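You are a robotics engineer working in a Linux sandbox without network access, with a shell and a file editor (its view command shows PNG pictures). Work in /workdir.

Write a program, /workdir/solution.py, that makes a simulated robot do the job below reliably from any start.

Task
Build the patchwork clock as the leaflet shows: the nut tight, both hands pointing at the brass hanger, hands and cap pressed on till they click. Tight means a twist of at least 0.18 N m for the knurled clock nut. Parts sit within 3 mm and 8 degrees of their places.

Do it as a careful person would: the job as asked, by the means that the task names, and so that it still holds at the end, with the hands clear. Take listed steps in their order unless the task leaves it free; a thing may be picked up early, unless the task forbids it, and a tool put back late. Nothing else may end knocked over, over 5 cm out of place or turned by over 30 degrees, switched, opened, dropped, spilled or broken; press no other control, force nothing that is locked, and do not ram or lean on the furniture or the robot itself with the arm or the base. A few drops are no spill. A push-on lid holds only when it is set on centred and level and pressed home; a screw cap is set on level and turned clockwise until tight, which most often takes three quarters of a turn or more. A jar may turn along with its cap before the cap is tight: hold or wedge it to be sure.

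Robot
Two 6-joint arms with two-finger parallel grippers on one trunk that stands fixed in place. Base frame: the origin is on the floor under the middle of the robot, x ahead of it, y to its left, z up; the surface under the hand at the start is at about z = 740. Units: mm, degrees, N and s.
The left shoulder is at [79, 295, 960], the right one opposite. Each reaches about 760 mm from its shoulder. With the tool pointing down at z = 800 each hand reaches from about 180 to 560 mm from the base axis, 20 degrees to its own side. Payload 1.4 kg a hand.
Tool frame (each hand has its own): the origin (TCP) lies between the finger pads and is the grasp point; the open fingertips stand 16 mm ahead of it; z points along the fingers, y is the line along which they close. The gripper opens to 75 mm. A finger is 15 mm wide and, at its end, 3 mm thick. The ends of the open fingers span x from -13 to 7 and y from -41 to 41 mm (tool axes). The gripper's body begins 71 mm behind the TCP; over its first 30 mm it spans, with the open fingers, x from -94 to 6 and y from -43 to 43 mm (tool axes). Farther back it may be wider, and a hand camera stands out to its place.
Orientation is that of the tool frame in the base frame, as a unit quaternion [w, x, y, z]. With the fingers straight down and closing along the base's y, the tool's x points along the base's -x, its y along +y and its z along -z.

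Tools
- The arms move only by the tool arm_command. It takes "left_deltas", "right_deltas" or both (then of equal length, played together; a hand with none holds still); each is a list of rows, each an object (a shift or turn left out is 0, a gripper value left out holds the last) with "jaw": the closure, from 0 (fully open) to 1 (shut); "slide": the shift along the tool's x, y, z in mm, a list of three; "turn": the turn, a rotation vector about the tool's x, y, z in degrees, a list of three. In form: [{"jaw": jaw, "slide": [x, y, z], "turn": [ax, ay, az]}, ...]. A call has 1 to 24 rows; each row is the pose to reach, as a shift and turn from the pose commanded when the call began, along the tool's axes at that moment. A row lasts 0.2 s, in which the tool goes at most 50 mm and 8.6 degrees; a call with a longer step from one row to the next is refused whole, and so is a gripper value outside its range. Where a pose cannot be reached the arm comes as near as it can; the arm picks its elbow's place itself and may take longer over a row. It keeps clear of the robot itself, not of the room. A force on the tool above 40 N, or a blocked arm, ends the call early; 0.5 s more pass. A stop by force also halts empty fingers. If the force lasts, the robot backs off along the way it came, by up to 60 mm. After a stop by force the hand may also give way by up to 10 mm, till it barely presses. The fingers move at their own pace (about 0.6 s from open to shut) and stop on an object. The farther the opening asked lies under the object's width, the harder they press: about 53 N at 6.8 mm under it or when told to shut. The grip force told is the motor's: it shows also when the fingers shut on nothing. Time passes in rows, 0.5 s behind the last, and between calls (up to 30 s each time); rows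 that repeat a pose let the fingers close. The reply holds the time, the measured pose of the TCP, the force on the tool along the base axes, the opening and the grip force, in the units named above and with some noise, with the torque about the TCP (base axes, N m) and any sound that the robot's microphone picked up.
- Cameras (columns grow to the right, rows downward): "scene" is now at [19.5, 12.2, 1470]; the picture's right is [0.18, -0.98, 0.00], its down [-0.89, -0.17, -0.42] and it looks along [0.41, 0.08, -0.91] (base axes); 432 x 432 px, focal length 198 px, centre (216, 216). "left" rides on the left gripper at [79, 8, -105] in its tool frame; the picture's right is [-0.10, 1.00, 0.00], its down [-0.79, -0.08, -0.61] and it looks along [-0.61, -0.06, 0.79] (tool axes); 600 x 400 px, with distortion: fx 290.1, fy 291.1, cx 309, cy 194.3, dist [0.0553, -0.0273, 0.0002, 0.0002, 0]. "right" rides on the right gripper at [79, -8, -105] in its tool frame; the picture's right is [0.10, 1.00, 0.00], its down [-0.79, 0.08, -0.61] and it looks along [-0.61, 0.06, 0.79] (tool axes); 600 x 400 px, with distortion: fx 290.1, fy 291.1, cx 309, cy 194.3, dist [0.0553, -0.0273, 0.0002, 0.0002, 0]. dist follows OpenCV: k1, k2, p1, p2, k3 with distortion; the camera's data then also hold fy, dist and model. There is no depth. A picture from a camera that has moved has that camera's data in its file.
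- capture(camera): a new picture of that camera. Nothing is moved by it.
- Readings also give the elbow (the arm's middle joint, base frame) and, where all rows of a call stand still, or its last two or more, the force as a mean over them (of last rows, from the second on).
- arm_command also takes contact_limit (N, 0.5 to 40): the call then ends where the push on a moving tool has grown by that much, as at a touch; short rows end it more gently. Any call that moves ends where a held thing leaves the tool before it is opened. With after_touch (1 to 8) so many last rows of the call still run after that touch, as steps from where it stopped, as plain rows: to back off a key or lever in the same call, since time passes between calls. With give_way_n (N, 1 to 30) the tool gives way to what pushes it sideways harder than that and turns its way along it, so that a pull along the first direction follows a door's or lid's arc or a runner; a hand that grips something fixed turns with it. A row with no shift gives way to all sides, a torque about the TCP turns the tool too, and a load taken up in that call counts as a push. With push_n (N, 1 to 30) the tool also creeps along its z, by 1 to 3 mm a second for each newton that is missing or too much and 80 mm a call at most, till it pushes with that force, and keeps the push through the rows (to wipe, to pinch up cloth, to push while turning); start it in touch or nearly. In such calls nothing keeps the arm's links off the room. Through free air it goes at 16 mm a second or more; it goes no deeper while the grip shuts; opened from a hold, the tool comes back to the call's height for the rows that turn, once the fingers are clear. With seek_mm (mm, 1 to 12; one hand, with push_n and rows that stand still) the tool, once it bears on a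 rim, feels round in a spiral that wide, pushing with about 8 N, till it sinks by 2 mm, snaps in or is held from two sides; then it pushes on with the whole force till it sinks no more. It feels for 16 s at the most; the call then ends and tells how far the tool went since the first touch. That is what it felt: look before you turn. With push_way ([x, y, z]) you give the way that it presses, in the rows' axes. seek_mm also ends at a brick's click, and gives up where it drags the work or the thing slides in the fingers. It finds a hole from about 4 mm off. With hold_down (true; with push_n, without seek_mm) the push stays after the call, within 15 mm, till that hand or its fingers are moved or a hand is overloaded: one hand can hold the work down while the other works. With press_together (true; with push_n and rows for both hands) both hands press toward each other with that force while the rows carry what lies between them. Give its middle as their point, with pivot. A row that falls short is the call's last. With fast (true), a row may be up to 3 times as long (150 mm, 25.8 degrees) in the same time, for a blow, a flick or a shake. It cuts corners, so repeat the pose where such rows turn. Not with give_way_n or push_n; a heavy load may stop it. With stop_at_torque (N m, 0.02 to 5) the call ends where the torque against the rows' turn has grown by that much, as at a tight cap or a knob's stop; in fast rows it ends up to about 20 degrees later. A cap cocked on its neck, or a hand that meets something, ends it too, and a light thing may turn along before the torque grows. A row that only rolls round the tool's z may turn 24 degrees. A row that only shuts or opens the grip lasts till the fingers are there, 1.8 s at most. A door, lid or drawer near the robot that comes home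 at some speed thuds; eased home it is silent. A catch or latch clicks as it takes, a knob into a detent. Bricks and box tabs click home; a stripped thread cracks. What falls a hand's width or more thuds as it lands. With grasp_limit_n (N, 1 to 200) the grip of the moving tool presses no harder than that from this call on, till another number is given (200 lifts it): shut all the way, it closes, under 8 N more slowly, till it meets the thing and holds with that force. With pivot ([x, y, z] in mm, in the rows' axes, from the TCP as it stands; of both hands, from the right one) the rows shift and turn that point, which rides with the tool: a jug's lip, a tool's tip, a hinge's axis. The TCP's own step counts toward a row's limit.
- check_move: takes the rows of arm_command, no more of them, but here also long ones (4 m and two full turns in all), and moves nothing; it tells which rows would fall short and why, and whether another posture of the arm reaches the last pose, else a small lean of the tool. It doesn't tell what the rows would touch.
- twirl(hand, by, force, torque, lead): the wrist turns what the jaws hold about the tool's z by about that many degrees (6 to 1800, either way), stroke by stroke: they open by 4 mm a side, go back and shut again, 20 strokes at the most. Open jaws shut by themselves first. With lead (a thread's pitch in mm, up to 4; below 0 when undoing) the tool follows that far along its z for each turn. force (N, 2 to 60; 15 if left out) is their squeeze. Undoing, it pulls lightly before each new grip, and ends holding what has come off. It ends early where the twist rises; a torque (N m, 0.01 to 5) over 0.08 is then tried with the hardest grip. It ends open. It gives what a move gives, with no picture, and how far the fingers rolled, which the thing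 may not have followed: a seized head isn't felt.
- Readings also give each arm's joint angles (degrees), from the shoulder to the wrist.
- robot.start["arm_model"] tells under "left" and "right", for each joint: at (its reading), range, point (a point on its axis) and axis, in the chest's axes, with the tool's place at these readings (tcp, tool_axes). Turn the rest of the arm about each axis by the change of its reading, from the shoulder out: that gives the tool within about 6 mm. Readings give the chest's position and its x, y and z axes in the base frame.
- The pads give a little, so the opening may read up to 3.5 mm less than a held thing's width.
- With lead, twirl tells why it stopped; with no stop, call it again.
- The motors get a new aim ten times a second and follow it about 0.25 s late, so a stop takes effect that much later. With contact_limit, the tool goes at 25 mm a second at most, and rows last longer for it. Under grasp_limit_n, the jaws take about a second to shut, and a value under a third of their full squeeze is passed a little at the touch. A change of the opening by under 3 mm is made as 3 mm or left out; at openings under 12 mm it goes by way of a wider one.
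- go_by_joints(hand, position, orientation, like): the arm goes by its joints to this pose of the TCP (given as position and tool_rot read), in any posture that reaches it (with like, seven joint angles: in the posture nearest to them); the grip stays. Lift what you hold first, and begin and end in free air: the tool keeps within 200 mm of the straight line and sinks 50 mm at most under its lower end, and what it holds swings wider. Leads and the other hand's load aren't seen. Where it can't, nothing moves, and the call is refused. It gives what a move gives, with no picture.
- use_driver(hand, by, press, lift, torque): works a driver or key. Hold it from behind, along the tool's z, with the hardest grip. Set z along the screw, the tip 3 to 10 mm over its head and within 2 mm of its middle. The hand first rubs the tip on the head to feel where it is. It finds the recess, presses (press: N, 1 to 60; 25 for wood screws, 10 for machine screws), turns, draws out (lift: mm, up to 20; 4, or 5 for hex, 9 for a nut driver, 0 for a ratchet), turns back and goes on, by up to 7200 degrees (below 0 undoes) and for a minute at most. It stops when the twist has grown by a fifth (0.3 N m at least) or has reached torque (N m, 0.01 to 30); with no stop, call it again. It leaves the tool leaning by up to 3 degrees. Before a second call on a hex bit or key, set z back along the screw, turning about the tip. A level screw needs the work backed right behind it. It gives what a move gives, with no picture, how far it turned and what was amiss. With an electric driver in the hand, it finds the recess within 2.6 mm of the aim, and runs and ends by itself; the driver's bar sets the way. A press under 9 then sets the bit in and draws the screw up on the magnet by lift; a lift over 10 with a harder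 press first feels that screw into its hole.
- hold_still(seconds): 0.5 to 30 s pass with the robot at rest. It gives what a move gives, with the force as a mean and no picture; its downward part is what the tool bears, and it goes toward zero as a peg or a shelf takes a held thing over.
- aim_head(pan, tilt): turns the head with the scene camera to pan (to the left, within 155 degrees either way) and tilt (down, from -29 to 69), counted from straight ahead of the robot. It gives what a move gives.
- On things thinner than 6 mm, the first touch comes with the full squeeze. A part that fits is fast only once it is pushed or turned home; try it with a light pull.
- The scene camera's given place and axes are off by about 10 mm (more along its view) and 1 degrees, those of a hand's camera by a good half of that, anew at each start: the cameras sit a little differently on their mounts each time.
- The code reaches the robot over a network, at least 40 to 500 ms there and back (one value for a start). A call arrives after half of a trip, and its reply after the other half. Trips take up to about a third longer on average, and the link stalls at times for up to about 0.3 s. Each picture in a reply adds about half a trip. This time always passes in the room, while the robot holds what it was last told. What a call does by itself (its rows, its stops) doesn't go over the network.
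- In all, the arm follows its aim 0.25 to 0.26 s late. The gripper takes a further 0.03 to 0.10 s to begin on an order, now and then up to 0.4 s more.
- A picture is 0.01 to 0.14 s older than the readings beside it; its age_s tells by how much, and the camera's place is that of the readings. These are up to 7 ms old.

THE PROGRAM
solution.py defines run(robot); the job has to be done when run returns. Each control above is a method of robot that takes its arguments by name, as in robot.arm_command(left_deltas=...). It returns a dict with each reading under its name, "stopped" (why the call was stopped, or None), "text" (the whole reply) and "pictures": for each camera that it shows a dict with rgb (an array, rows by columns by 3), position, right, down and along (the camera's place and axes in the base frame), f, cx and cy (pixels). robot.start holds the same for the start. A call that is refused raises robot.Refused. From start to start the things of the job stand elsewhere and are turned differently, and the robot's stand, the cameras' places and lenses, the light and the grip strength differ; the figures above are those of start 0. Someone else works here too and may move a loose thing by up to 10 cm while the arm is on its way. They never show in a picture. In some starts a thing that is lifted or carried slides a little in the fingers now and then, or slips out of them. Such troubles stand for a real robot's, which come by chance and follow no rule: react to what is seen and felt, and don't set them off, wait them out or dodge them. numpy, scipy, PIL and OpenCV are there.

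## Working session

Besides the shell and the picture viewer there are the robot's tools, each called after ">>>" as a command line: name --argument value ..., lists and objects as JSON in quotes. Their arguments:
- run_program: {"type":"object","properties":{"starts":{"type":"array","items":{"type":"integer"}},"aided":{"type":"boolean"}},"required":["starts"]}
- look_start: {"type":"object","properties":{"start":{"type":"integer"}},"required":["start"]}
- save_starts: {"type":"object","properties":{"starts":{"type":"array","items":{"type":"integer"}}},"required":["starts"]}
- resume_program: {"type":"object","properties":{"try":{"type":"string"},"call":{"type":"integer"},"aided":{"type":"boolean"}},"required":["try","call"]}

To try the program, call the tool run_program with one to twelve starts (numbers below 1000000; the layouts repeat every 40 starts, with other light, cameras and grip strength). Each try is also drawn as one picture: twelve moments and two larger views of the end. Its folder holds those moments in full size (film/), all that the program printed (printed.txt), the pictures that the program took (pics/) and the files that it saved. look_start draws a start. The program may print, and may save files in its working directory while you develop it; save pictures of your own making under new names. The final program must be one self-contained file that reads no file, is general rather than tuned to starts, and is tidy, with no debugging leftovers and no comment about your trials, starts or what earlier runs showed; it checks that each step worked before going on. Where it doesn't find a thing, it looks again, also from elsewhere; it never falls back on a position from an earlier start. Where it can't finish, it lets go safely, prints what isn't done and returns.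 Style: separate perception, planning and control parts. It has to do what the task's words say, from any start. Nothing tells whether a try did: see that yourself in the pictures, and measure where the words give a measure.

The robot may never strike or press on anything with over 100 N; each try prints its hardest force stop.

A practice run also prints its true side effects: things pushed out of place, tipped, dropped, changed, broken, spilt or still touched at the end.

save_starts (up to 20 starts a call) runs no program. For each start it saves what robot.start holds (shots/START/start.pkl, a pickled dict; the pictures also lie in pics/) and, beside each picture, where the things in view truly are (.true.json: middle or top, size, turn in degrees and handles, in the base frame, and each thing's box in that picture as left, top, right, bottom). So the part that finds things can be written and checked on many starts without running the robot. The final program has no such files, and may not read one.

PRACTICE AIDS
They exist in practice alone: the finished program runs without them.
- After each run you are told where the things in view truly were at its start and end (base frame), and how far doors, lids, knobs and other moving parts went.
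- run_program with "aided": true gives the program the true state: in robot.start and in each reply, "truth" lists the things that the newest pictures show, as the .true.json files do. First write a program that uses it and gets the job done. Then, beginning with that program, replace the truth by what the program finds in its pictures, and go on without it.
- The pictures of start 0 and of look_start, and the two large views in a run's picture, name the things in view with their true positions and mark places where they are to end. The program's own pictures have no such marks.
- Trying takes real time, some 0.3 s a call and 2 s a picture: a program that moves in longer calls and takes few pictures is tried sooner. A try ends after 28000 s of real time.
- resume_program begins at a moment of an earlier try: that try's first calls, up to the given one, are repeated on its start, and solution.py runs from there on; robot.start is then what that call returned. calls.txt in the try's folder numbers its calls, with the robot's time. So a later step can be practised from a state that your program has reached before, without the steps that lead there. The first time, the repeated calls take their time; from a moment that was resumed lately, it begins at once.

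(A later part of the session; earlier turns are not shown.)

```bash
cd /workdir && cat src/f_task.py
```

```text
# ======================================================================== the job


class Hold:
    """A part in the fingers: its pose on the tool, and how surely its height there is known."""

    def __init__(self, arm, part, grip, pose, height_spread):
        self.arm, self.part, self.kind, self.grip = arm, part, part.kind, grip
        self.pose = self.expected = pose
        self.height_spread, self.width, self.agreement = height_spread, arm.opening, 0.0

    @property
    def where(self):
        return self.arm.tool @ self.pose

    def tool_for(self, pose):
        return pose @ self.pose.inverse()

    def fit(self, view, start, spread, reaches):
        start = view.tool @ start
        closing, up = view.tool.R[:, 1], start.R[:, 2]
        axes = nearest_rotation(np.column_stack([np.cross(closing, up), closing, up]))
        return fit_part(view, self.kind, start, spread, (), reaches, axes)

    def measure(self, view):
        """Refits the part in the fingers, allowing for its having slid."""
        spin = 0.1 if self.kind.is_round else 4
        fit = self.fit(view, self.expected, [1.5, 0.6, self.height_spread, 0.7, 1.5, spin], (4, 3, 2))
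        if fit.agreement < max(0.8 * self.agreement, 0.5):
            starts = [Pose([x, 0, z]) @ self.pose for x in (-5, 0, 5) for z in (0, 5)]
            slid = max((self.fit(view, start, [4, 0.6, 3, 2, 8, 2 * spin], (9, 5, 3, 2)) for start in starts),
                       key=lambda f: f.agreement)
            if slid.agreement > fit.agreement + 0.1:
                fit, self.expected, self.height_spread = slid, view.tool.inverse() @ slid.pose, 1.5
        if fit.agreement < 0.35:
            raise Trouble(f"the {self.kind.name} does not show in the fingers")
        self.pose, self.agreement = view.tool.inverse() @ fit.pose, max(fit.agreement, 0.9 * self.agreement)


class Builder:
    """Builds the clock step by step, checking each step in the hand cameras' pictures."""

    def __init__(self, robot):
        self.arms = [Arm(robot, side) for side in ("left", "right")]
        self.scene = Scene()
        self.hold = None

    # ---------------------------------------------------------------- moving about

    def travel(self, arm, tool, opening=None):
        load = [filled(self.hold.pose(s), 3) for s in self.hold.kind.solids] if self.hold else []
        if not arm.in_step:
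            arm.get_in_step()
        jaw = None if opening is None else 1 - opening / FULL_OPENING
        arm.follow(air_path(self.scene, arm, tool, load), jaw=jaw)

    def park(self, arm):
        home = Pose([250, -380 * arm.kin.sign, 930], TOOL_DOWN)
        if np.linalg.norm(arm.tool.p - home.p) > 25:
            self.travel(arm, home, FULL_OPENING)

    def use(self, arm):
        for other in self.arms:
            if other is not arm:
                self.park(other)

    # ---------------------------------------------------------------- finding things

    def look_at(self, arm, target, distance):
        poses = view_poses(self.scene, arm, np.array(target, float), distance, 860)
        if not poses:
            return None
        self.use(arm)
        self.travel(arm, poses[0][0], FULL_OPENING)
        return arm.look()

    def sweep(self, arm, shift=0.0):
        """Pictures of this arm's half of the table."""
        targets = [(x, 420) for x in (220, 350, 490, 660)] + [(x, 120) for x in (660, 490, 350, 220)]
        views = [self.look_at(arm, [x + shift, -arm.kin.sign * (y + shift), TABLE_HEIGHT], max(340, x - 200))
                 for x, y in targets]
        return [view for view in views if view]

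    def take_stock(self):
        """Looks over the table, calibrates both arms on the plate and lists the parts."""
        scene, views = self.scene, {}
        for arm in self.arms:
            views[arm] = self.sweep(arm)
            arm.white = np.median([table_colour(view.raw) for view in views[arm]], axis=0)
            arm.mount = fit_fingers(views[arm][:3], arm.mount)
            views[arm] = [View(v.picture, v.reading, v.tool, arm.mount, v.opening, arm.white) for v in views[arm]]
        found = [find_plate(view, [450, 0], 320) for arm in self.arms for view in views[arm]]
        if not any(found):
            raise Trouble("the plate is nowhere to be seen")
        scene.plate = max(filter(None, found), key=lambda fit: fit.points).pose
        for arm in self.arms[::-1]:
            self.use(arm)
            poses = [pose for distance in (260, 330, 420, 500)
                     for pose in view_poses(scene, arm, scene.level_plate.p, distance, 870)[:25]]
            for tool, _ in varied(poses, 6):
                self.travel(arm, tool)
                views[arm].append(arm.look())
        self.calibrate(views)
        self.list_parts([view for arm in self.arms for view in views[arm]], KINDS)
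        scene.spread = np.float32([part.pose.p[:2] for part in scene.loose] + list(scene.plate(PLATE_DISC)[:, :2]))

    def calibrate(self, views):
        scene, sightings = self.scene, []
        for arm in self.arms:
            for view in views[arm]:
                fit = find_plate(view, scene.plate.p, 60)
                if fit and fit.agreement > 0.6 and fit.visible > 0.5:
                    hours = round(wrap(scene.plate.yaw - fit.pose.yaw) / 30)
                    fit.pose = fit.pose @ level_pose([0, 0, 0], 30 * hours)
                    sightings.append((arm, view, fit))
        offsets, plate = calibrate(self.arms, sightings, scene.plate)
        hanger = sum(hanger_votes(view, fit.pose) for _, view, fit in sightings).argmax()
        scene.plate = plate @ Pose(R=PETAL_SEATS[hanger].R)
        for arm, found in zip(self.arms, offsets):
            arm.kin.offsets = found
            for view in views[arm]:
                view.place(arm.kin.forward(view.reading + found), arm.mount)

    def list_parts(self, views, kinds):
        """Adds the likeliest sightings of these kinds to the loose parts, as many as are missing."""
        scene = self.scene
        for kind, pose in gather_sightings(views, kinds, scene.level_plate, scene.plate_solids()):
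            have = sum(part.kind is kind for part in scene.loose) + sum(built is kind for built, _ in scene.built)
            if have < kind.count and all(flat_distance(pose.p, part.pose.p) > 20 for part in scene.loose):
                scene.loose.append(Part(kind, pose))

    def sight_part(self, arm, part):
        """Finds a part from the pose in which the arm hovers over it."""
        view, known = arm.look(), part.pose
        fits = find_parts(view, part.kind, TABLE_HEIGHT, lambda p: flat_distance(p, known.p) < 130)
        fits = [fit for fit in fits if all(flat_distance(fit.pose.p, other.pose.p) > 20
                                           for other in self.scene.loose if other is not part)]
        if not fits:
            self.scene.loose.remove(part)
            raise Trouble(f"the {part.kind.name} is no longer there")
        pose = min(fits, key=lambda fit: flat_distance(fit.pose.p, known.p)).pose
        part.pose = level_pose([*pose.p[:2], TABLE_HEIGHT], known.yaw if part.kind.is_round else pose.yaw)
        if flat_distance(pose.p, known.p) > 15 or abs(wrap(part.pose.yaw - known.yaw)) > 8:
            raise Trouble(f"the {part.kind.name} has moved")
        return Pose(pose.p, part.pose.R)

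    def sight_plate(self, view, near=False):
        """Refits the plate as this arm sees it now."""
        scene = self.scene
        others = self.hold.kind.at(view.tool @ self.hold.pose) if self.hold else []
        if near:
            fit = fit_plate(view, scene.plate, [2, 2, 1.5, 0.3, 0.3, 0.5], scene.built, others, (5, 3, 2))
        else:
            fit = fit_plate(view, scene.level_plate, [5, 5, 4, 0.5, 0.5, 1.5], scene.built, others, (10, 5, 3, 2))
        if fit.agreement < 0.5 or fit.points < 40:
            raise Trouble("the plate is not where it was")
        scene.plate = fit.pose

    def observe(self, near=True):
        """One picture for both the held part and the plate."""
        view = self.hold.arm.look()
        self.hold.measure(view)
        self.sight_plate(view, near)
        return view

    # ---------------------------------------------------------------- taking up and setting down

    def pick(self, part, stance):
        arm, grip, kind = stance.arm, stance.grip, part.kind
        on_part = part.pose.inverse() @ stance.tool
        self.use(arm)
        self.travel(arm, stance.hover, grip.opening)
        pose = self.sight_part(arm, part)
        arm.line((pose @ on_part).raised(kind.height + 4), 7)
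        fit = fit_part(arm.look(), kind, pose, [3, 3, 2, 0.3, 0.3, 0.1 if kind.is_round else 3], (), (8, 4, 2))
        if fit.visible > 0.5:
            if fit.agreement < 0.45:
                raise Trouble(f"the {kind.name} has moved")
            pose = fit.pose
        tool = pose @ on_part
        if kind.is_petal:
            arm.line(tool.raised(4), 3, 0)
            for _ in range(4):
                arm.approach(arm.kin.nearest(tool, FINGERTIP), 4 * UP)
                if np.linalg.norm(arm.tool(FINGERTIP) - tool(FINGERTIP)) < 1.3:
                    break
        else:
            arm.line(tool.raised(6), 3, 0)
            arm.poise(FINGERTIP, tool, 2.5, 0.9)
            arm.sink(FINGERTIP, tool(FINGERTIP)[2] - 5)
        arm.squeeze(20 if kind.is_petal or kind is MEDALLION else 200)
        if not grip.span - (5 if grip.exact else 22) < arm.opening < grip.span + (2 if grip.exact else 12):
            raise Trouble(f"the fingers missed the {kind.name}")
        held = arm.tool.inverse() @ pose
        if not kind.is_petal:
            tips = min(arm.tool(finger)[:, 2].min() for finger in finger_points(PAD_OUTLINE, arm.opening))
            held = arm.tool.inverse() @ Pose([*pose.p[:2], tips - grip.tips], pose.R)
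        held.p[1] = on_part.inverse().p[1]
        self.scene.loose.remove(part)
        self.hold = Hold(arm, part, grip, held, 1.0 if kind.is_petal else 0.25)
        if fit.visible > 0.8:
            self.hold.measure(arm.look())
            self.hold.expected = self.hold.pose
        arm.rise(24, 1)

    def release(self, gap=8.0):
        hold, self.hold = self.hold, None
        hold.arm.relax()
        hold.arm.open(hold.width + gap)
        hold.arm.rise(HOVER)

    def set_down(self, pose):
        hold, arm = self.hold, self.hold.arm
        self.travel(arm, hold.tool_for(pose.raised(24)))
        hold.measure(arm.look())
        arm.line(hold.tool_for(pose.raised(3)))
        arm.sink(hold.pose.p, TABLE_HEIGHT - 5)
        hold.part.pose = level_pose([*hold.where.p[:2], TABLE_HEIGHT], hold.where.yaw)
        self.scene.loose.append(hold.part)
        self.release(12)

    # ---------------------------------------------------------------- fitting parts

    def enter(self, mouth, point, tolerance, retreat):
        """Taps a point of the held part onto its place in the mouth of its seat, until it sinks in."""
        hold, arm, scene = self.hold, self.hold.arm, self.scene
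        for attempt in range(9):
            offset = 1.3 * tolerance * np.sqrt(max(attempt - 1, 0)) * rot_z(137.5 * attempt)[:, 0]
            for _ in range(4):
                arm.poise(hold.pose(point), hold.tool_for((scene.plate @ mouth).shifted(offset)), 2.0, tolerance, retreat)
                self.observe()
                goal = (scene.plate @ mouth)(point) + offset
                if arm.miss(hold.pose(point), goal) < 1.4 * tolerance:
                    break
            arm.sink(hold.pose(point), goal[2] - 5)
            if hold.where(point)[2] < goal[2] - 1.6:
                return
            self.observe()
            if hold.where(point)[2] < (scene.plate @ mouth)(point)[2] - 1.6:
                return
        raise Trouble(f"the {hold.kind.name} does not go in")

    def fit_petal(self, seat, stance):
        hold, arm, scene = self.hold, self.hold.arm, self.scene
        held_seat = scene.level_plate.inverse() @ stance.pose
        self.travel(arm, hold.tool_for(stance.pose.raised(HOVER - 10)))
        self.observe(near=False)
        slot = np.array([-6.8 if held_seat.tilt > 1 else 3.7, 0, 0])
        mouth = held_seat.raised(RIB_HEIGHT - held_seat(slot)[2])
        neighbours = [other for kind, other in scene.built if flat_distance(other.p, seat.p) < 30]
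        aside = sum((seat.p - other.p) / 22 + seat.R[:, 0] for other in neighbours) + 4 * UP
        arm.line(hold.tool_for(scene.plate @ mouth.shifted(aside).raised(5)))
        self.observe()
        self.enter(mouth, slot, 0.45, scene.plate.R @ aside)
        arm.line(arm.tool.raised(-(scene.plate.inverse() @ hold.where)(slot)[2] - 2), 1.5, 1)
        self.release(6)
        view = arm.look()
        scene.built.append((hold.kind, seat))
        self.sight_plate(view, near=True)
        if not self.is_seated(view, hold.kind, seat):
            scene.built.pop()
            raise Trouble(f"the {hold.kind.name} does not sit on its rib")

    def is_seated(self, view, kind, seat):
        scene = self.scene
        pose = scene.plate @ seat
        nearer = [solid for other, place in scene.built for solid in other.at(scene.plate @ place)
                  if np.linalg.norm(scene.plate(place.p) - view.camera.p) < np.linalg.norm(pose.p - view.camera.p) - 1]
        fit = fit_part(view, kind, pose, [1.5, 1.5, 3, 4, 4, 3], nearer, (8, 4, 2))
        off = pose.inverse() @ fit.pose
        return fit.agreement > 0.5 and np.linalg.norm(off.p) < 2.2 and off.tilt < 4

    def plan(self, kind, seats):
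        """The best next carry that the robot's own body is not in the way of."""
        scene = self.scene
        while True:
            plan = plan_carry(scene, self.arms, [part for part in scene.loose if part.kind is kind], seats)
            if plan is None:
                raise Trouble(f"the {kind.name} is out of reach")
            self.use(plan.start.arm)
            blocked = [s for s in (plan.start, plan.end) if s.cramp
                       and not s.arm.can_reach([s.hover, s.tool.raised(18), s.tool.shifted([-4, 0, -3])], s.grip.opening)]
            if not blocked:
                return plan
            scene.blocked += blocked

    def mount(self, kind, seats):
        """Brings parts of a kind to their seats, trying again where something goes wrong."""
        scene = self.scene
        for _ in range(6 * len(seats)):
            free = [seat for seat in seats if all(seat is not taken for _, taken in scene.built)]
            if not free:
                return
            plan = self.plan(kind, free)
            self.pick(plan.part, plan.start)
            if plan.seat is None:
                self.set_down(plan.end.pose)
            else:
                self.fit_petal(plan.seat, plan.end)
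        raise Trouble(f"the {kind.name} is not in place")

    def steps(self):
        yield "looking over the table", self.take_stock
        for hour, kind in enumerate(PETALS):
            yield f"the {kind.name}s", lambda: self.mount(kind, PETAL_SEATS[hour::6])


def run(robot):
    builder = Builder(robot)
    for name, step in builder.steps():
        step()
```

```bash
cd /workdir && cat build.py harness.py hooks.py main_all.py dev.py ed.py lg show.py
```

```text
#!/usr/bin/env python
"""build.py [main.py] [runs/x/state_N.pkl]  ->  solution.py with the dev harness"""
import sys,glob,base64,zlib,re
src=''.join(open(f).read() for f in sorted(glob.glob('/workdir/src/*.py')))
if sys.argv[1:]==['final']:
    open('/workdir/solution.py','w').write(src);sys.exit()
main=[a for a in sys.argv[1:] if a.endswith('.py')] or ['main_all.py'];st=[a for a in sys.argv[1:] if a.endswith('.pkl')]
state='STATE=None;STATE_N=0\n'
if st: state='STATE=%r;STATE_N=%s\n'%(base64.b64encode(zlib.compress(open(st[0],'rb').read())).decode(),re.search(r'state_(\d+)',st[0])[1])
open('/workdir/solution.py','w').write(src+open('/workdir/harness.py').read()+state+open('/workdir/hooks.py').read()+open(main[0]).read())


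# ======================================================================== DEV HARNESS
import pickle, io, base64, time, functools, traceback, re, os, zlib
np.set_printoptions(precision=2, suppress=True, linewidth=220)
LOGF = None
def log(*a):
    global LOGF
    if LOGF is None: LOGF = open('log.txt', 'w')
    print(f'[{SPY.n} {SPY.clock:.0f}s]', *a, file=LOGF); LOGF.flush()
class Spy:
    def __init__(s, robot, n=0):
        s.robot, s.start, s.Refused, s.n, s.pics, s.clock = robot, robot.start, robot.Refused, n, 0, 0
        s.f = open('replies.pkl', 'wb'); s.keep(('start', {}, robot.start)); s.last = robot.start
    def keep(s, item):
        name, kw, r = item
        r = dict(r); r['pictures'] = {c: {**p, 'rgb': cv2.imencode('.png', p['rgb'], [cv2.IMWRITE_PNG_COMPRESSION, 1])[1]} for c, p in r.get('pictures', {}).items()}
        pickle.dump((s.n, name, kw, r), s.f); s.f.flush()
    def __getattr__(s, name):
        f = getattr(s.robot, name)
        def call(**kw):
            try: r = f(**kw)
            except s.Refused as e:
                log('REFUSED', name, e); raise
            s.n += 1; s.clock = r.get('clock', s.clock); s.keep((name, kw, r)); s.last = r
            if r.get('truth'): s.truth = r['truth']
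            extra = [l for l in r['text'].splitlines() if not re.match(r'^(clock|left_|right_|chest|head pan|pictures?\b|\w+ joints allow)', l.strip()) and l.strip()]
            if name != 'capture' and (extra or r['stopped']): log('  TEXT', name, r['stopped'], ' | '.join(extra)[:400])
            return r
        return call
def _shared():
    d = {}
    for i, k in enumerate(KINDS):
        d['K%d' % i] = k
        for j, g in enumerate(GRIPS[k]): d['G%d_%d' % (i, j)] = g
    for i, s in enumerate(PETAL_SEATS): d['S%d' % i] = s
    for k, s in globals().get('SEATS', {}).items():
        for j, t in enumerate(s):
            if not k.is_petal: d['T%s%d' % (k.name, j)] = t
    return d
def dump_state(b):
    ids = {id(v): k for k, v in _shared().items()}; ids[id(SPY)] = 'robot'
    for k, v in globals().items():
        if isinstance(v, type) and v.__module__ == Pose.__module__: ids[id(v)] = 'C' + k
    class P(pickle.Pickler):
        def persistent_id(s, o): return ids.get(id(o))
    f = io.BytesIO(); P(f, 2).dump(b); return f.getvalue()
def load_state(data, robot=None):
    d = _shared(); d['robot'] = robot
    class U(pickle.Unpickler):
        def persistent_load(s, k): return globals()[k[1:]] if k[0] == 'C' else d[k]
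    return U(io.BytesIO(data)).load()
def checkpoint(b, tag=''):
    open('state_%d.pkl' % SPY.n, 'wb').write(dump_state(b)); log('CHECKPOINT', SPY.n, tag)
def wrap_(owner, name, before=None, after=None):
    g = globals(); f = g.get(name) if owner is None else getattr(g.get(owner), name, None)
    if f is None: return
    @functools.wraps(f)
    def w(*a, **k):
        c = before(*a, **k) if before else None
        try: r = f(*a, **k)
        except Trouble as e:
            if not getattr(e, 'told', 0): e.told = 1; log('TROUBLE in', name, e)
            raise
        if after: after(r, c, *a, **k)
        return r
    if owner is None: g[name] = w
    else: setattr(g[owner], name, w)
def pz(p): return f'{p.p} rv{to_rotvec(p.R)}'
def fz(f): return f'ag {f.agreement:.2f} n {f.points} vis {f.visible:.2f}'
def install():
    for line in HOOKS: line()
HOOKS = []
def hooks():
    def rel(b): return b.scene.plate.inverse() @ b.hold.where
    def on_seat(b):
        r = rel(b)
        if b.hold.kind.is_petal: r = min(PETAL_SEATS, key=lambda s: np.linalg.norm(s.p - r.p)).inverse() @ r
        return pz(r)
    def true_rel(b):
        T = getattr(SPY, 'truth', None) or []
        P = [t for t in T if 'plate' in t['name']]
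        if not P: return ''
        y = P[0]['yaw'] + 90; P = level_pose([*(np.array(P[0]['centre'][:2]) - 15 * rot_z(y)[:2, 0]), 764], y)
        t = min(T, key=lambda t: np.linalg.norm(np.array(t['centre']) - b.hold.where.p) + 99 * (b.hold.kind.name.split()[0] not in t['name']))
        r = P.inverse() @ level_pose(np.array(t['centre']) - UP * t['size'][2] / 2, t['yaw'] + 90)
        if b.hold.kind.is_hand: r = r @ Pose([-(b.hold.kind.radius - 9) / 2, 0, 0])
        if b.hold.kind.is_petal: r = min(PETAL_SEATS, key=lambda s: np.linalg.norm(s.p - r.p)).inverse() @ r
        return f'TRUE {r.p.round(1)} {r.yaw:.0f} tilt {t["tilt"]}'
    wrap_('Builder', 'take_stock', None, lambda r, c, b: (log('offsets', [a.kin.offsets for a in b.arms], 'plate', b.scene.plate.p, b.scene.plate.yaw), [log(' part', p.kind.name, p.pose.p, round(p.pose.yaw)) for p in b.scene.loose]))
    wrap_(None, 'plan_carry', lambda *a, **k: (checkpoint(B, 'plan ' + (a[2][0].kind.name if a[2] else '-')), time.process_time())[1],
          lambda r, c, *a, **k: log('PLAN', r and (r.part.kind.name, r.start.arm.side, 'lean', r.start.grip.lean, 'exact', r.start.grip.exact, 'cramp %.0f' % r.start.cramp, 'from', r.part.pose.p, 'to', r.end.pose.p, 'seat' if r.seat else 'RELAY', 'q', r.start.q.round(), r.end.q.round()), '%.1fs' % (time.process_time() - c)))
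    wrap_('Builder', 'sight_part', lambda b, arm, part: part.pose, lambda r, c, b, arm, part: log(' sight', c.step_to(r)))
    wrap_('Hold', 'measure', None, lambda r, c, h, v, *a, **k: log('  hold', pz(h.tool_for(Pose()).inverse().inverse() @ h.grip.tool.inverse()), 'ag %.2f' % h.agreement, 'w', h.arm.opening))
    wrap_('Builder', 'sight_plate', lambda b, *a, **k: b.scene.plate, lambda r, c, b, *a, **k: log('  plate', c.step_to(b.scene.plate)))
    wrap_('Builder', 'observe', None, lambda r, c, b, *a, **k: log(' on seat', on_seat(b), true_rel(b)))
    wrap_('Arm', 'can_reach', None, lambda r, c, *a, **k: log('  can_reach', r))
    wrap_('Arm', 'miss', None, lambda r, c, a, *x, **k: log('   miss %.2f' % r))
    wrap_('Arm', 'approach', None, lambda r, c, a, q, *x, **k: log('   approach', a.kin.forward(q).step_to(a.tool)[:3], a.way.astype(int)))
    wrap_('Arm', 'nudge', lambda a, ch, *x, **k: a.reading.copy(), lambda r, c, a, ch, *x, **k: log('   nudge', ch, 'got', a.reading - c, 'F', a.force))
    wrap_('Arm', 'line', None, lambda r, c, a, goal, *x, **k: log('   line miss', goal.step_to(a.tool), 'F', a.force))
    wrap_('Arm', 'sink', None, lambda r, c, a, p, h, *x, **k: log('  sink left %.2f' % (a.tool(p)[2] - h), B.hold and on_seat(B)))
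    wrap_('Arm', 'squeeze', None, lambda r, c, a, f: log(' squeeze', a.opening))
    wrap_('Builder', 'travel', None, lambda r, c, b, a, goal, *x, **k: log('  travel miss', a.side, goal.step_to(a.tool)))
    for n in ('pick', 'set_down', 'fit_petal', 'enter', 'release', 'fit_medallion', 'fit_nut', 'fit_hand', 'fit_cap', 'recover', 'search'):
        wrap_('Builder', n, lambda b, *a, n=n, **k: (log(n.upper()), n.startswith('fit') and checkpoint(b, n)), None)
    wrap_('Builder', 'is_seated', None, lambda r, c, b, *a, **k: log(' SEATED', r))
    wrap_(None, 'fit_part', None, lambda r, c, v, kind, start, *a, **k: log('    fit', kind.name, fz(r), (start.inverse() @ r.pose).p, to_rotvec(start.R.T @ r.pose.R)))
    wrap_(None, 'fit_plate', None, lambda r, c, *a, **k: log('    fit plate', fz(r)) if B.scene.loose or B.scene.built else None)
HOOKS.append(hooks)
_run = run
def run(robot):
    global SPY, B
    SPY = Spy(robot, STATE_N); install(); t = time.process_time()
    try:
        if STATE:
            B = load_state(zlib.decompress(base64.b64decode(STATE)), SPY)
        else:
            B = Builder(SPY)
        main(B)
    except Exception:
        log(traceback.format_exc()); print(traceback.format_exc()[-700:])
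    try: checkpoint(B, 'end')
    except Exception as e: print('no checkpoint', e)
    print('calls', SPY.n, 'clock', SPY.clock, 'cpu %.0f' % (time.process_time() - t))
def main(b):
    for i,(name, step) in enumerate(b.steps()):
        if i==0 and STATE: continue
        step()
import glob,pickle,json,sys
_src=''.join(open(f).read() for f in sorted(glob.glob('/workdir/src/*.py')))
exec(compile(_src,'SRC','exec'))
open('/workdir/tmp/SRC.py','w').write(_src)
from mont import mont
np.set_printoptions(precision=2,suppress=True,linewidth=200)
def load(run): return pickle.load(open(glob.glob(f'/workdir/runs/{run}*/log.pkl')[0],'rb'))
def draw(view,items,scale=3):
    im=cv2.resize(np.ascontiguousarray(view.raw[...,::-1]),None,fx=scale,fy=scale,interpolation=cv2.INTER_CUBIC)
    for solids,pose,col in items:
        for s in solids:
            u=(view.project(pose(s))+.5)*scale-.5
            cv2.polylines(im,[cv2.convexHull(np.round(np.clip(u,-9000,9000)*8).astype(np.int32))],True,col,1,cv2.LINE_AA,3)
    return im
def crop(im,view,p,w,h,scale=3):
    u=(view.project(p)*scale).astype(int);x=int(np.clip(u[0]-w//2,0,im.shape[1]-w));y=int(np.clip(u[1]-h//2,0,im.shape[0]-h));return im[y:y+h,x:x+w]
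exec(open('/workdir/harness.py').read())
def replies(run):
    f=open(glob.glob(f'/workdir/runs/{run}*/replies.pkl')[0],'rb');out={}
    while True:
        try: n,name,kw,r=pickle.load(f)
        except EOFError: return out
        r['name'],r['kw']=name,kw
        if name=='capture': r={**{k:v for k,v in out[n-1].items() if k.startswith(('left','right'))},**r}
        out[n]=r
def state(run,n): return load_state(open(glob.glob(f'/workdir/runs/{run}*/state_{n}.pkl')[0],'rb').read())
def view_of(arm,r):
    arm.note(r);p=dict(r['pictures'][arm.side]);p['rgb']=cv2.imdecode(p['rgb'],1)
    return View(p,arm.reading,arm.tool,arm.mount,arm.opening,arm.white)
def sub(f,a,b,cnt=1):
    s=open(f).read();assert a in s,(f,a);open(f,'w').write(s.replace(a,b,cnt))
def between(f,a,b,new):
    s=open(f).read();i=s.index(a);j=s.index(b,i) if b else len(s);open(f,'w').write(s[:i]+new+s[j:])
A,B,C,D,E,F=['/workdir/src/'+n for n in ('a_geometry.py','b_shapes.py','c_perception.py','d_planning.py','e_control.py','f_task.py')]
#!/bin/bash
# lg run pattern [from] : filtered log
f=$(ls -d /workdir/runs/$1*|head -1)/log.txt
awk -F'[[ ]' -v a=${3:-0} -v b=${4:-99999} '($2+0>=a && $2+0<=b) || !/^\[/' $f | grep -E "$2" | sed -E "s/array\(|np.float64\(|'|\)//g; s/ +/ /g" | cut -c1-${W:-170}
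"""show.py run call[,call..] : pictures side by side"""
from dev import *
R=replies(sys.argv[1]);ns=[int(n) for n in sys.argv[2].split(',')]
mont([cv2.imdecode(list(R[n]['pictures'].values())[0]['rgb'],1)[...,::-1].copy() for n in ns],min(len(ns),int(sys.argv[4]) if len(sys.argv)>4 else 2),'tmp/a.png',float(sys.argv[3]) if len(sys.argv)>3 else 1)
```

```bash
cd /workdir && ./lg 017 "approach|miss|hold|plate|on seat|sink|TEXT" 138 200 | head -150; ls runs/017*/ runs/014*/
```

```text
[140 305s] travel miss left [-1.17 -0.93 -0.7 -0.05 0.18 -0.22]
[141 305s] hold [ 0.05 1.02 -0.17] rv[ 0.93 -0.06 0.07] ag 0.92 w 58.1
[141 305s] fit plate ag 0.84 n 389 vis 0.64
[141 305s] plate [-1.01 -0.06 -0.65 0.06 -0.08 -0.19]
[141 305s] on seat [-0.31 -1.07 30.48] rv[ 0.08 0.08 -0.14] TRUE [-0.5 -1. 30. ] 0 tilt 1
[142 308s] line miss [ 1.76 0.23 1.37 -0.23 -0.5 0.13] F [ 0.21 -0.82 2.61]
[143 308s] hold [ 0.12 0.73 -0.47] rv[ 0.66 -0.19 0.33] ag 0.93 w 58.1
[143 308s] fit plate ag 0.82 n 384 vis 0.61
[143 308s] plate [ 1.63 1.48 -0.26 0. -0.12 0.25]
[143 308s] on seat [ 0.28 -1.29 16.82] rv[ 0.04 -0.25 -0.38] TRUE [ 0.5 -1. 16. ] 0 tilt 1
[144 310s] approach [ 2. -2.05 3.22] [ 1 1 1 -1 -1 1]
[144 310s] miss 1.78
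[145 312s] approach [ 0.24 -1.81 1.86] [ 1 1 1 -1 -1 1]
[145 312s] miss 1.58
[146 314s] approach [-0.29 -0.98 -0.79] [ 1 1 1 -1 -1 1]
[146 314s] miss 1.17
[147 316s] approach [-0.74 0.12 -2.07] [ 1 1 1 -1 -1 1]
[147 316s] miss 0.26
[148 316s] hold [-0.12 1.41 -0.02] rv[ 0.87 -0.2 0.54] ag 0.92 w 58.1
[148 316s] fit plate ag 0.84 n 406 vis 0.61
[148 316s] plate [ 0.3 0.41 0.15 -0. -0.04 -0.04]
[148 316s] on seat [-0.04 -1.27 5.26] rv[-0.14 -0.17 -0.35] TRUE [-0.5 -1. 5. ] 0 tilt 1
[148 316s] miss 1.47
[149 318s] approach [-1.3 -0.36 -3.62] [ 1 1 1 -1 -1 1]
[149 318s] miss 1.13
[150 320s] approach [-1.28 -0.24 -3.26] [ 1 1 1 -1 -1 1]
[150 320s] miss 0.91
[151 322s] approach [-1.59 0.08 -2.77] [ 1 1 1 -1 -1 1]
[151 322s] miss 0.75
[152 324s] approach [-1.55 0.38 -2.67] [ 1 1 1 -1 -1 1]
[152 324s] miss 0.65
[153 326s] approach [-1.66 0.37 -2.38] [ 1 1 1 -1 -1 1]
[153 326s] miss 0.88
[154 328s] approach [-1.7 0.42 -2.4 ] [ 1 1 1 -1 -1 1]
[154 328s] miss 0.91
[155 330s] approach [-1.39 0.57 -2.29] [ 1 1 1 -1 -1 1]
[155 330s] miss 0.65
[156 332s] approach [-0.99 0.48 -1.93] [ 1 1 1 -1 -1 1]
[156 332s] miss 0.34
[157 332s] hold [-0.1 1.44 0.01] rv[ 0.9 -0.34 0.66] ag 0.94 w 58.1
[157 332s] fit plate ag 0.86 n 412 vis 0.61
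[157 332s] plate [ 0.17 -0.14 0.54 -0.08 -0.05 0.28]
[157 332s] on seat [-0.49 -0.06 5.44] rv[-0. 0.26 -0.32] TRUE [-0.5 1. 5. ] 1 tilt 1
[157 332s] miss 0.33
[158 334s] sink left 4.09 [-0.3 0.15 5.11] rv[ 0.01 0.26 -0.36]
[159 334s] hold [-0.13 1.41 -0.01] rv[ 0.87 -0.31 0.6 ] ag 0.96 w 58.1
[159 334s] fit plate ag 0.86 n 413 vis 0.62
[159 334s] plate [-0.02 0.15 -0.29 0.04 0.02 -0.07]
[159 334s] on seat [-0.26 0.09 5.43] rv[ 0.01 0.2 -0.24] TRUE [-0.5 1. 5. ] 1 tilt 1
[160 336s] approach [-0.79 0.46 -2.19] [ 1 1 1 -1 -1 1]
[160 336s] miss 0.10
[161 336s] hold [-0.12 1.4 -0.02] rv[ 0.86 -0.32 0.61] ag 0.95 w 58.1
[161 336s] fit plate ag 0.84 n 406 vis 0.62
[161 336s] plate [ 0.09 -0.12 0.25 -0. -0.02 0.02]
[161 336s] on seat [-0.28 0.22 5.53] rv[-0. 0.23 -0.08] TRUE [-0.5 1. 5. ] 1 tilt 1
[161 336s] miss 0.13
[162 338s] sink left 4.25 [-0.36 0.22 5.27] rv[-0.03 0.28 -0.1 ]
[163 338s] hold [-0.11 1.43 -0. ] rv[ 0.94 -0.31 0.62] ag 0.96 w 58.1
[163 338s] fit plate ag 0.85 n 410 vis 0.62
[163 338s] plate [-0.15 0.02 -0.21 -0.03 0.04 -0.02]
[163 338s] on seat [-0.23 0.18 5.5 ] rv[-0.08 0.23 -0.11] TRUE [-0.5 1. 6. ] 1 tilt 1
[164 340s] approach [-0.18 0.94 -1.98] [ 1 1 1 -1 -1 1]
[164 340s] miss 0.72
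[165 342s] approach [-0.63 1.27 -1.97] [ 1 1 1 -1 -1 1]
[165 342s] miss 0.89
[166 344s] approach [-0.61 1.18 -1.92] [ 1 1 1 -1 -1 1]
[166 344s] miss 0.84
[167 346s] approach [-0.75 1.21 -1.64] [ 1 1 1 -1 -1 1]
[167 346s] miss 0.95
[168 348s] approach [-1.06 0.6 -1.71] [ 1 1 1 -1 -1 1]
[168 348s] miss 0.58
[169 350s] approach [ 0.35 0.18 -1.12] [ 1 1 1 -1 -1 1]
[169 350s] miss 0.82
[170 352s] approach [-0.54 1.25 -1.35] [ 1 1 1 -1 -1 1]
[170 352s] miss 1.07
[171 354s] approach [-1.34 1.4 -1.02] [ 1 1 1 -1 -1 1]
[171 354s] miss 1.68
[172 354s] hold [-0.07 1.38 -0.04] rv[ 1.03 -0.27 0.54] ag 0.97 w 58.1
[172 354s] fit plate ag 0.85 n 406 vis 0.62
[172 354s] plate [-0.57 -0.85 0.6 -0. -0.06 -0.16]
[172 354s] on seat [-0.06 1.59 6.32] rv[0.16 0.12 0.37] TRUE [-0.5 3. 6. ] 1 tilt 1
[172 354s] miss 2.28
[173 356s] approach [-1.31 2.26 -1.45] [ 1 1 1 -1 -1 1]
[173 356s] miss 2.25
[174 358s] approach [-0.78 1.24 -1.17] [ 1 1 1 -1 -1 1]
[174 358s] miss 1.14
[175 360s] approach [ 0.73 0.23 -0.83] [ 1 1 1 -1 -1 1]
[175 360s] miss 1.12
[176 362s] approach [ 0.11 0.89 -0.8 ] [ 1 1 1 -1 -1 1]
[176 362s] miss 0.89
[177 364s] approach [ 0.71 0.13 -0.29] [ 1 1 1 -1 -1 1]
[177 364s] miss 0.92
[178 365s] approach [-1.32 1.18 -0.81] [ 1 1 1 -1 -1 1]
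[178 365s] miss 1.56
[179 367s] approach [-2.01 0.94 -0.13] [ 1 1 1 -1 -1 1]
[179 367s] miss 2.34
[180 369s] approach [0.49 0.09 0.14] [ 1 1 1 -1 -1 1]
[180 369s] miss 0.46
[181 369s] hold [-0.05 1.3 -0.05] rv[ 1.08 -0.23 0.62] ag 0.96 w 58.1
[181 369s] fit plate ag 0.86 n 409 vis 0.61
[181 369s] plate [-0.24 -0.59 -0.07 -0.06 -0.03 -0.08]
[181 369s] on seat [ 1.56 -0.25 8.18] rv[-0.21 -0.31 -0.07] TRUE [1.5 1. 8. ] 1 tilt 1
[181 369s] miss 1.04
[182 372s] approach [-0.75 1.5 0.25] [ 1 1 1 -1 -1 1]
[182 372s] miss 1.88
[183 374s] approach [-0.12 0.2 0.55] [ 1 1 1 -1 -1 1]
[183 374s] miss 0.45
[184 375s] approach [ 2.66 -0.83 0.96] [ 1 1 1 -1 -1 1]
[184 375s] miss 2.63
[185 377s] approach [-0.15 -0.06 0.92] [ 1 1 1 -1 -1 1]
[185 377s] miss 0.52
[186 379s] approach [ 0.24 -0. 1.06] [ 1 1 1 -1 -1 1]
[186 379s] miss 0.27
[187 379s] hold [ 0.01 1.03 -0.24] rv[ 0.9 -0.18 0.54] ag 0.96 w 58.1
[187 379s] fit plate ag 0.85 n 404 vis 0.61
[187 379s] plate [-0.51 -0.49 -0.1 0.05 0.04 -0.09]
[187 379s] on seat [ 1.56 -0.16 9.35] rv[ 0.08 -0.41 0.21] TRUE [1.5 1. 9. ] 1 tilt 1
[187 379s] miss 1.19
[188 382s] approach [ 1.9 -0.73 1.68] [ 1 1 1 -1 -1 1]
[188 382s] miss 1.49
[189 384s] approach [ 1.42 -0.55 1.88] [ 1 1 1 -1 -1 1]
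[189 384s] miss 0.85
[190 385s] approach [ 3.27 -1.82 2.19] [ 1 1 1 -1 -1 1]
[190 385s] miss 3.13
[191 387s] approach [ 0.08 -0.09 1.76] [ 1 1 1 -1 -1 1]
[191 387s] miss 0.62
[192 389s] approach [ 1.38 -0.73 2.11] [ 1 1 1 -1 -1 1]
[192 389s] miss 0.81
[193 391s] approach [-0.2 -0.55 1.77] [ 1 1 1 -1 -1 1]
[193 391s] miss 0.90
[194 393s] approach [-0.47 -0.15 1.82] [ 1 1 1 -1 -1 1]
[194 393s] miss 1.21
[195 395s] approach [-0.29 -0.03 1.82] [ 1 1 1 -1 -1 1]
[195 395s] miss 1.05
[196 395s] hold [-0.02 1.24 -0.07] rv[ 1.11 -0.21 0.65] ag 0.98 w 58.1
[196 395s] fit plate ag 0.85 n 398 vis 0.60
[196 395s] plate [ 0.04 0.42 -0.26 -0.01 0.06 0.04]
[196 395s] on seat [ 0.5 -1.77 9.96] rv[-0.41 -0.24 -0.31] TRUE [ 0.5 -1. 10. ] 1 tilt 1
[196 395s] miss 1.14
[197 397s] sink left 8.88 [ 2.78 -3.69 9.79] rv[-0.67 -0.79 -0.3 ]
[198 397s] hold [ 0.03 0.99 -0.27] rv[ 0.88 -0.2 0.61] ag 0.96 w 58.1
[198 397s] fit plate ag 0.84 n 396 vis 0.59
[198 397s] plate [-0.41 -0.32 -0.37 0.03 0.01 0.05]
[198 397s] on seat [ 3.13 -3.17 10.36] rv[-0.48 -0.81 -0.3 ] TRUE [ 2.5 -2. 10. ] 1 tilt 1
[199 399s] approach [ 1.44 -2.07 2.45] [ 1 1 1 -1 -1 1]
[199 399s] miss 1.76
[200 401s] approach [ 2.23 -2.07 2.8 ] [ 1 1 1 -1 -1 1]
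[200 401s] miss 2.09
 self.enter(mouth, slot, 0.45, scene.plate.R @ aside
 raise Trouble(f"the {hold.kind.name} does not go in"
runs/014_start7/:
calls.txt
film
film.png
log.txt
pics
printed.txt
replies.pkl
solution.py
state_102.pkl
state_103.pkl
state_104.pkl
state_105.pkl
state_106.pkl
state_107.pkl
state_108.pkl
state_109.pkl
state_110.pkl
state_111.pkl
state_112.pkl
state_113.pkl
state_114.pkl
state_115.pkl
state_116.pkl
state_117.pkl
state_68.pkl
state_81.pkl

runs/017_start7/:
calls.txt
film
film.png
log.txt
pics
printed.txt
replies.pkl
solution.py
state_102.pkl
state_124.pkl
state_138.pkl
state_339.pkl
```

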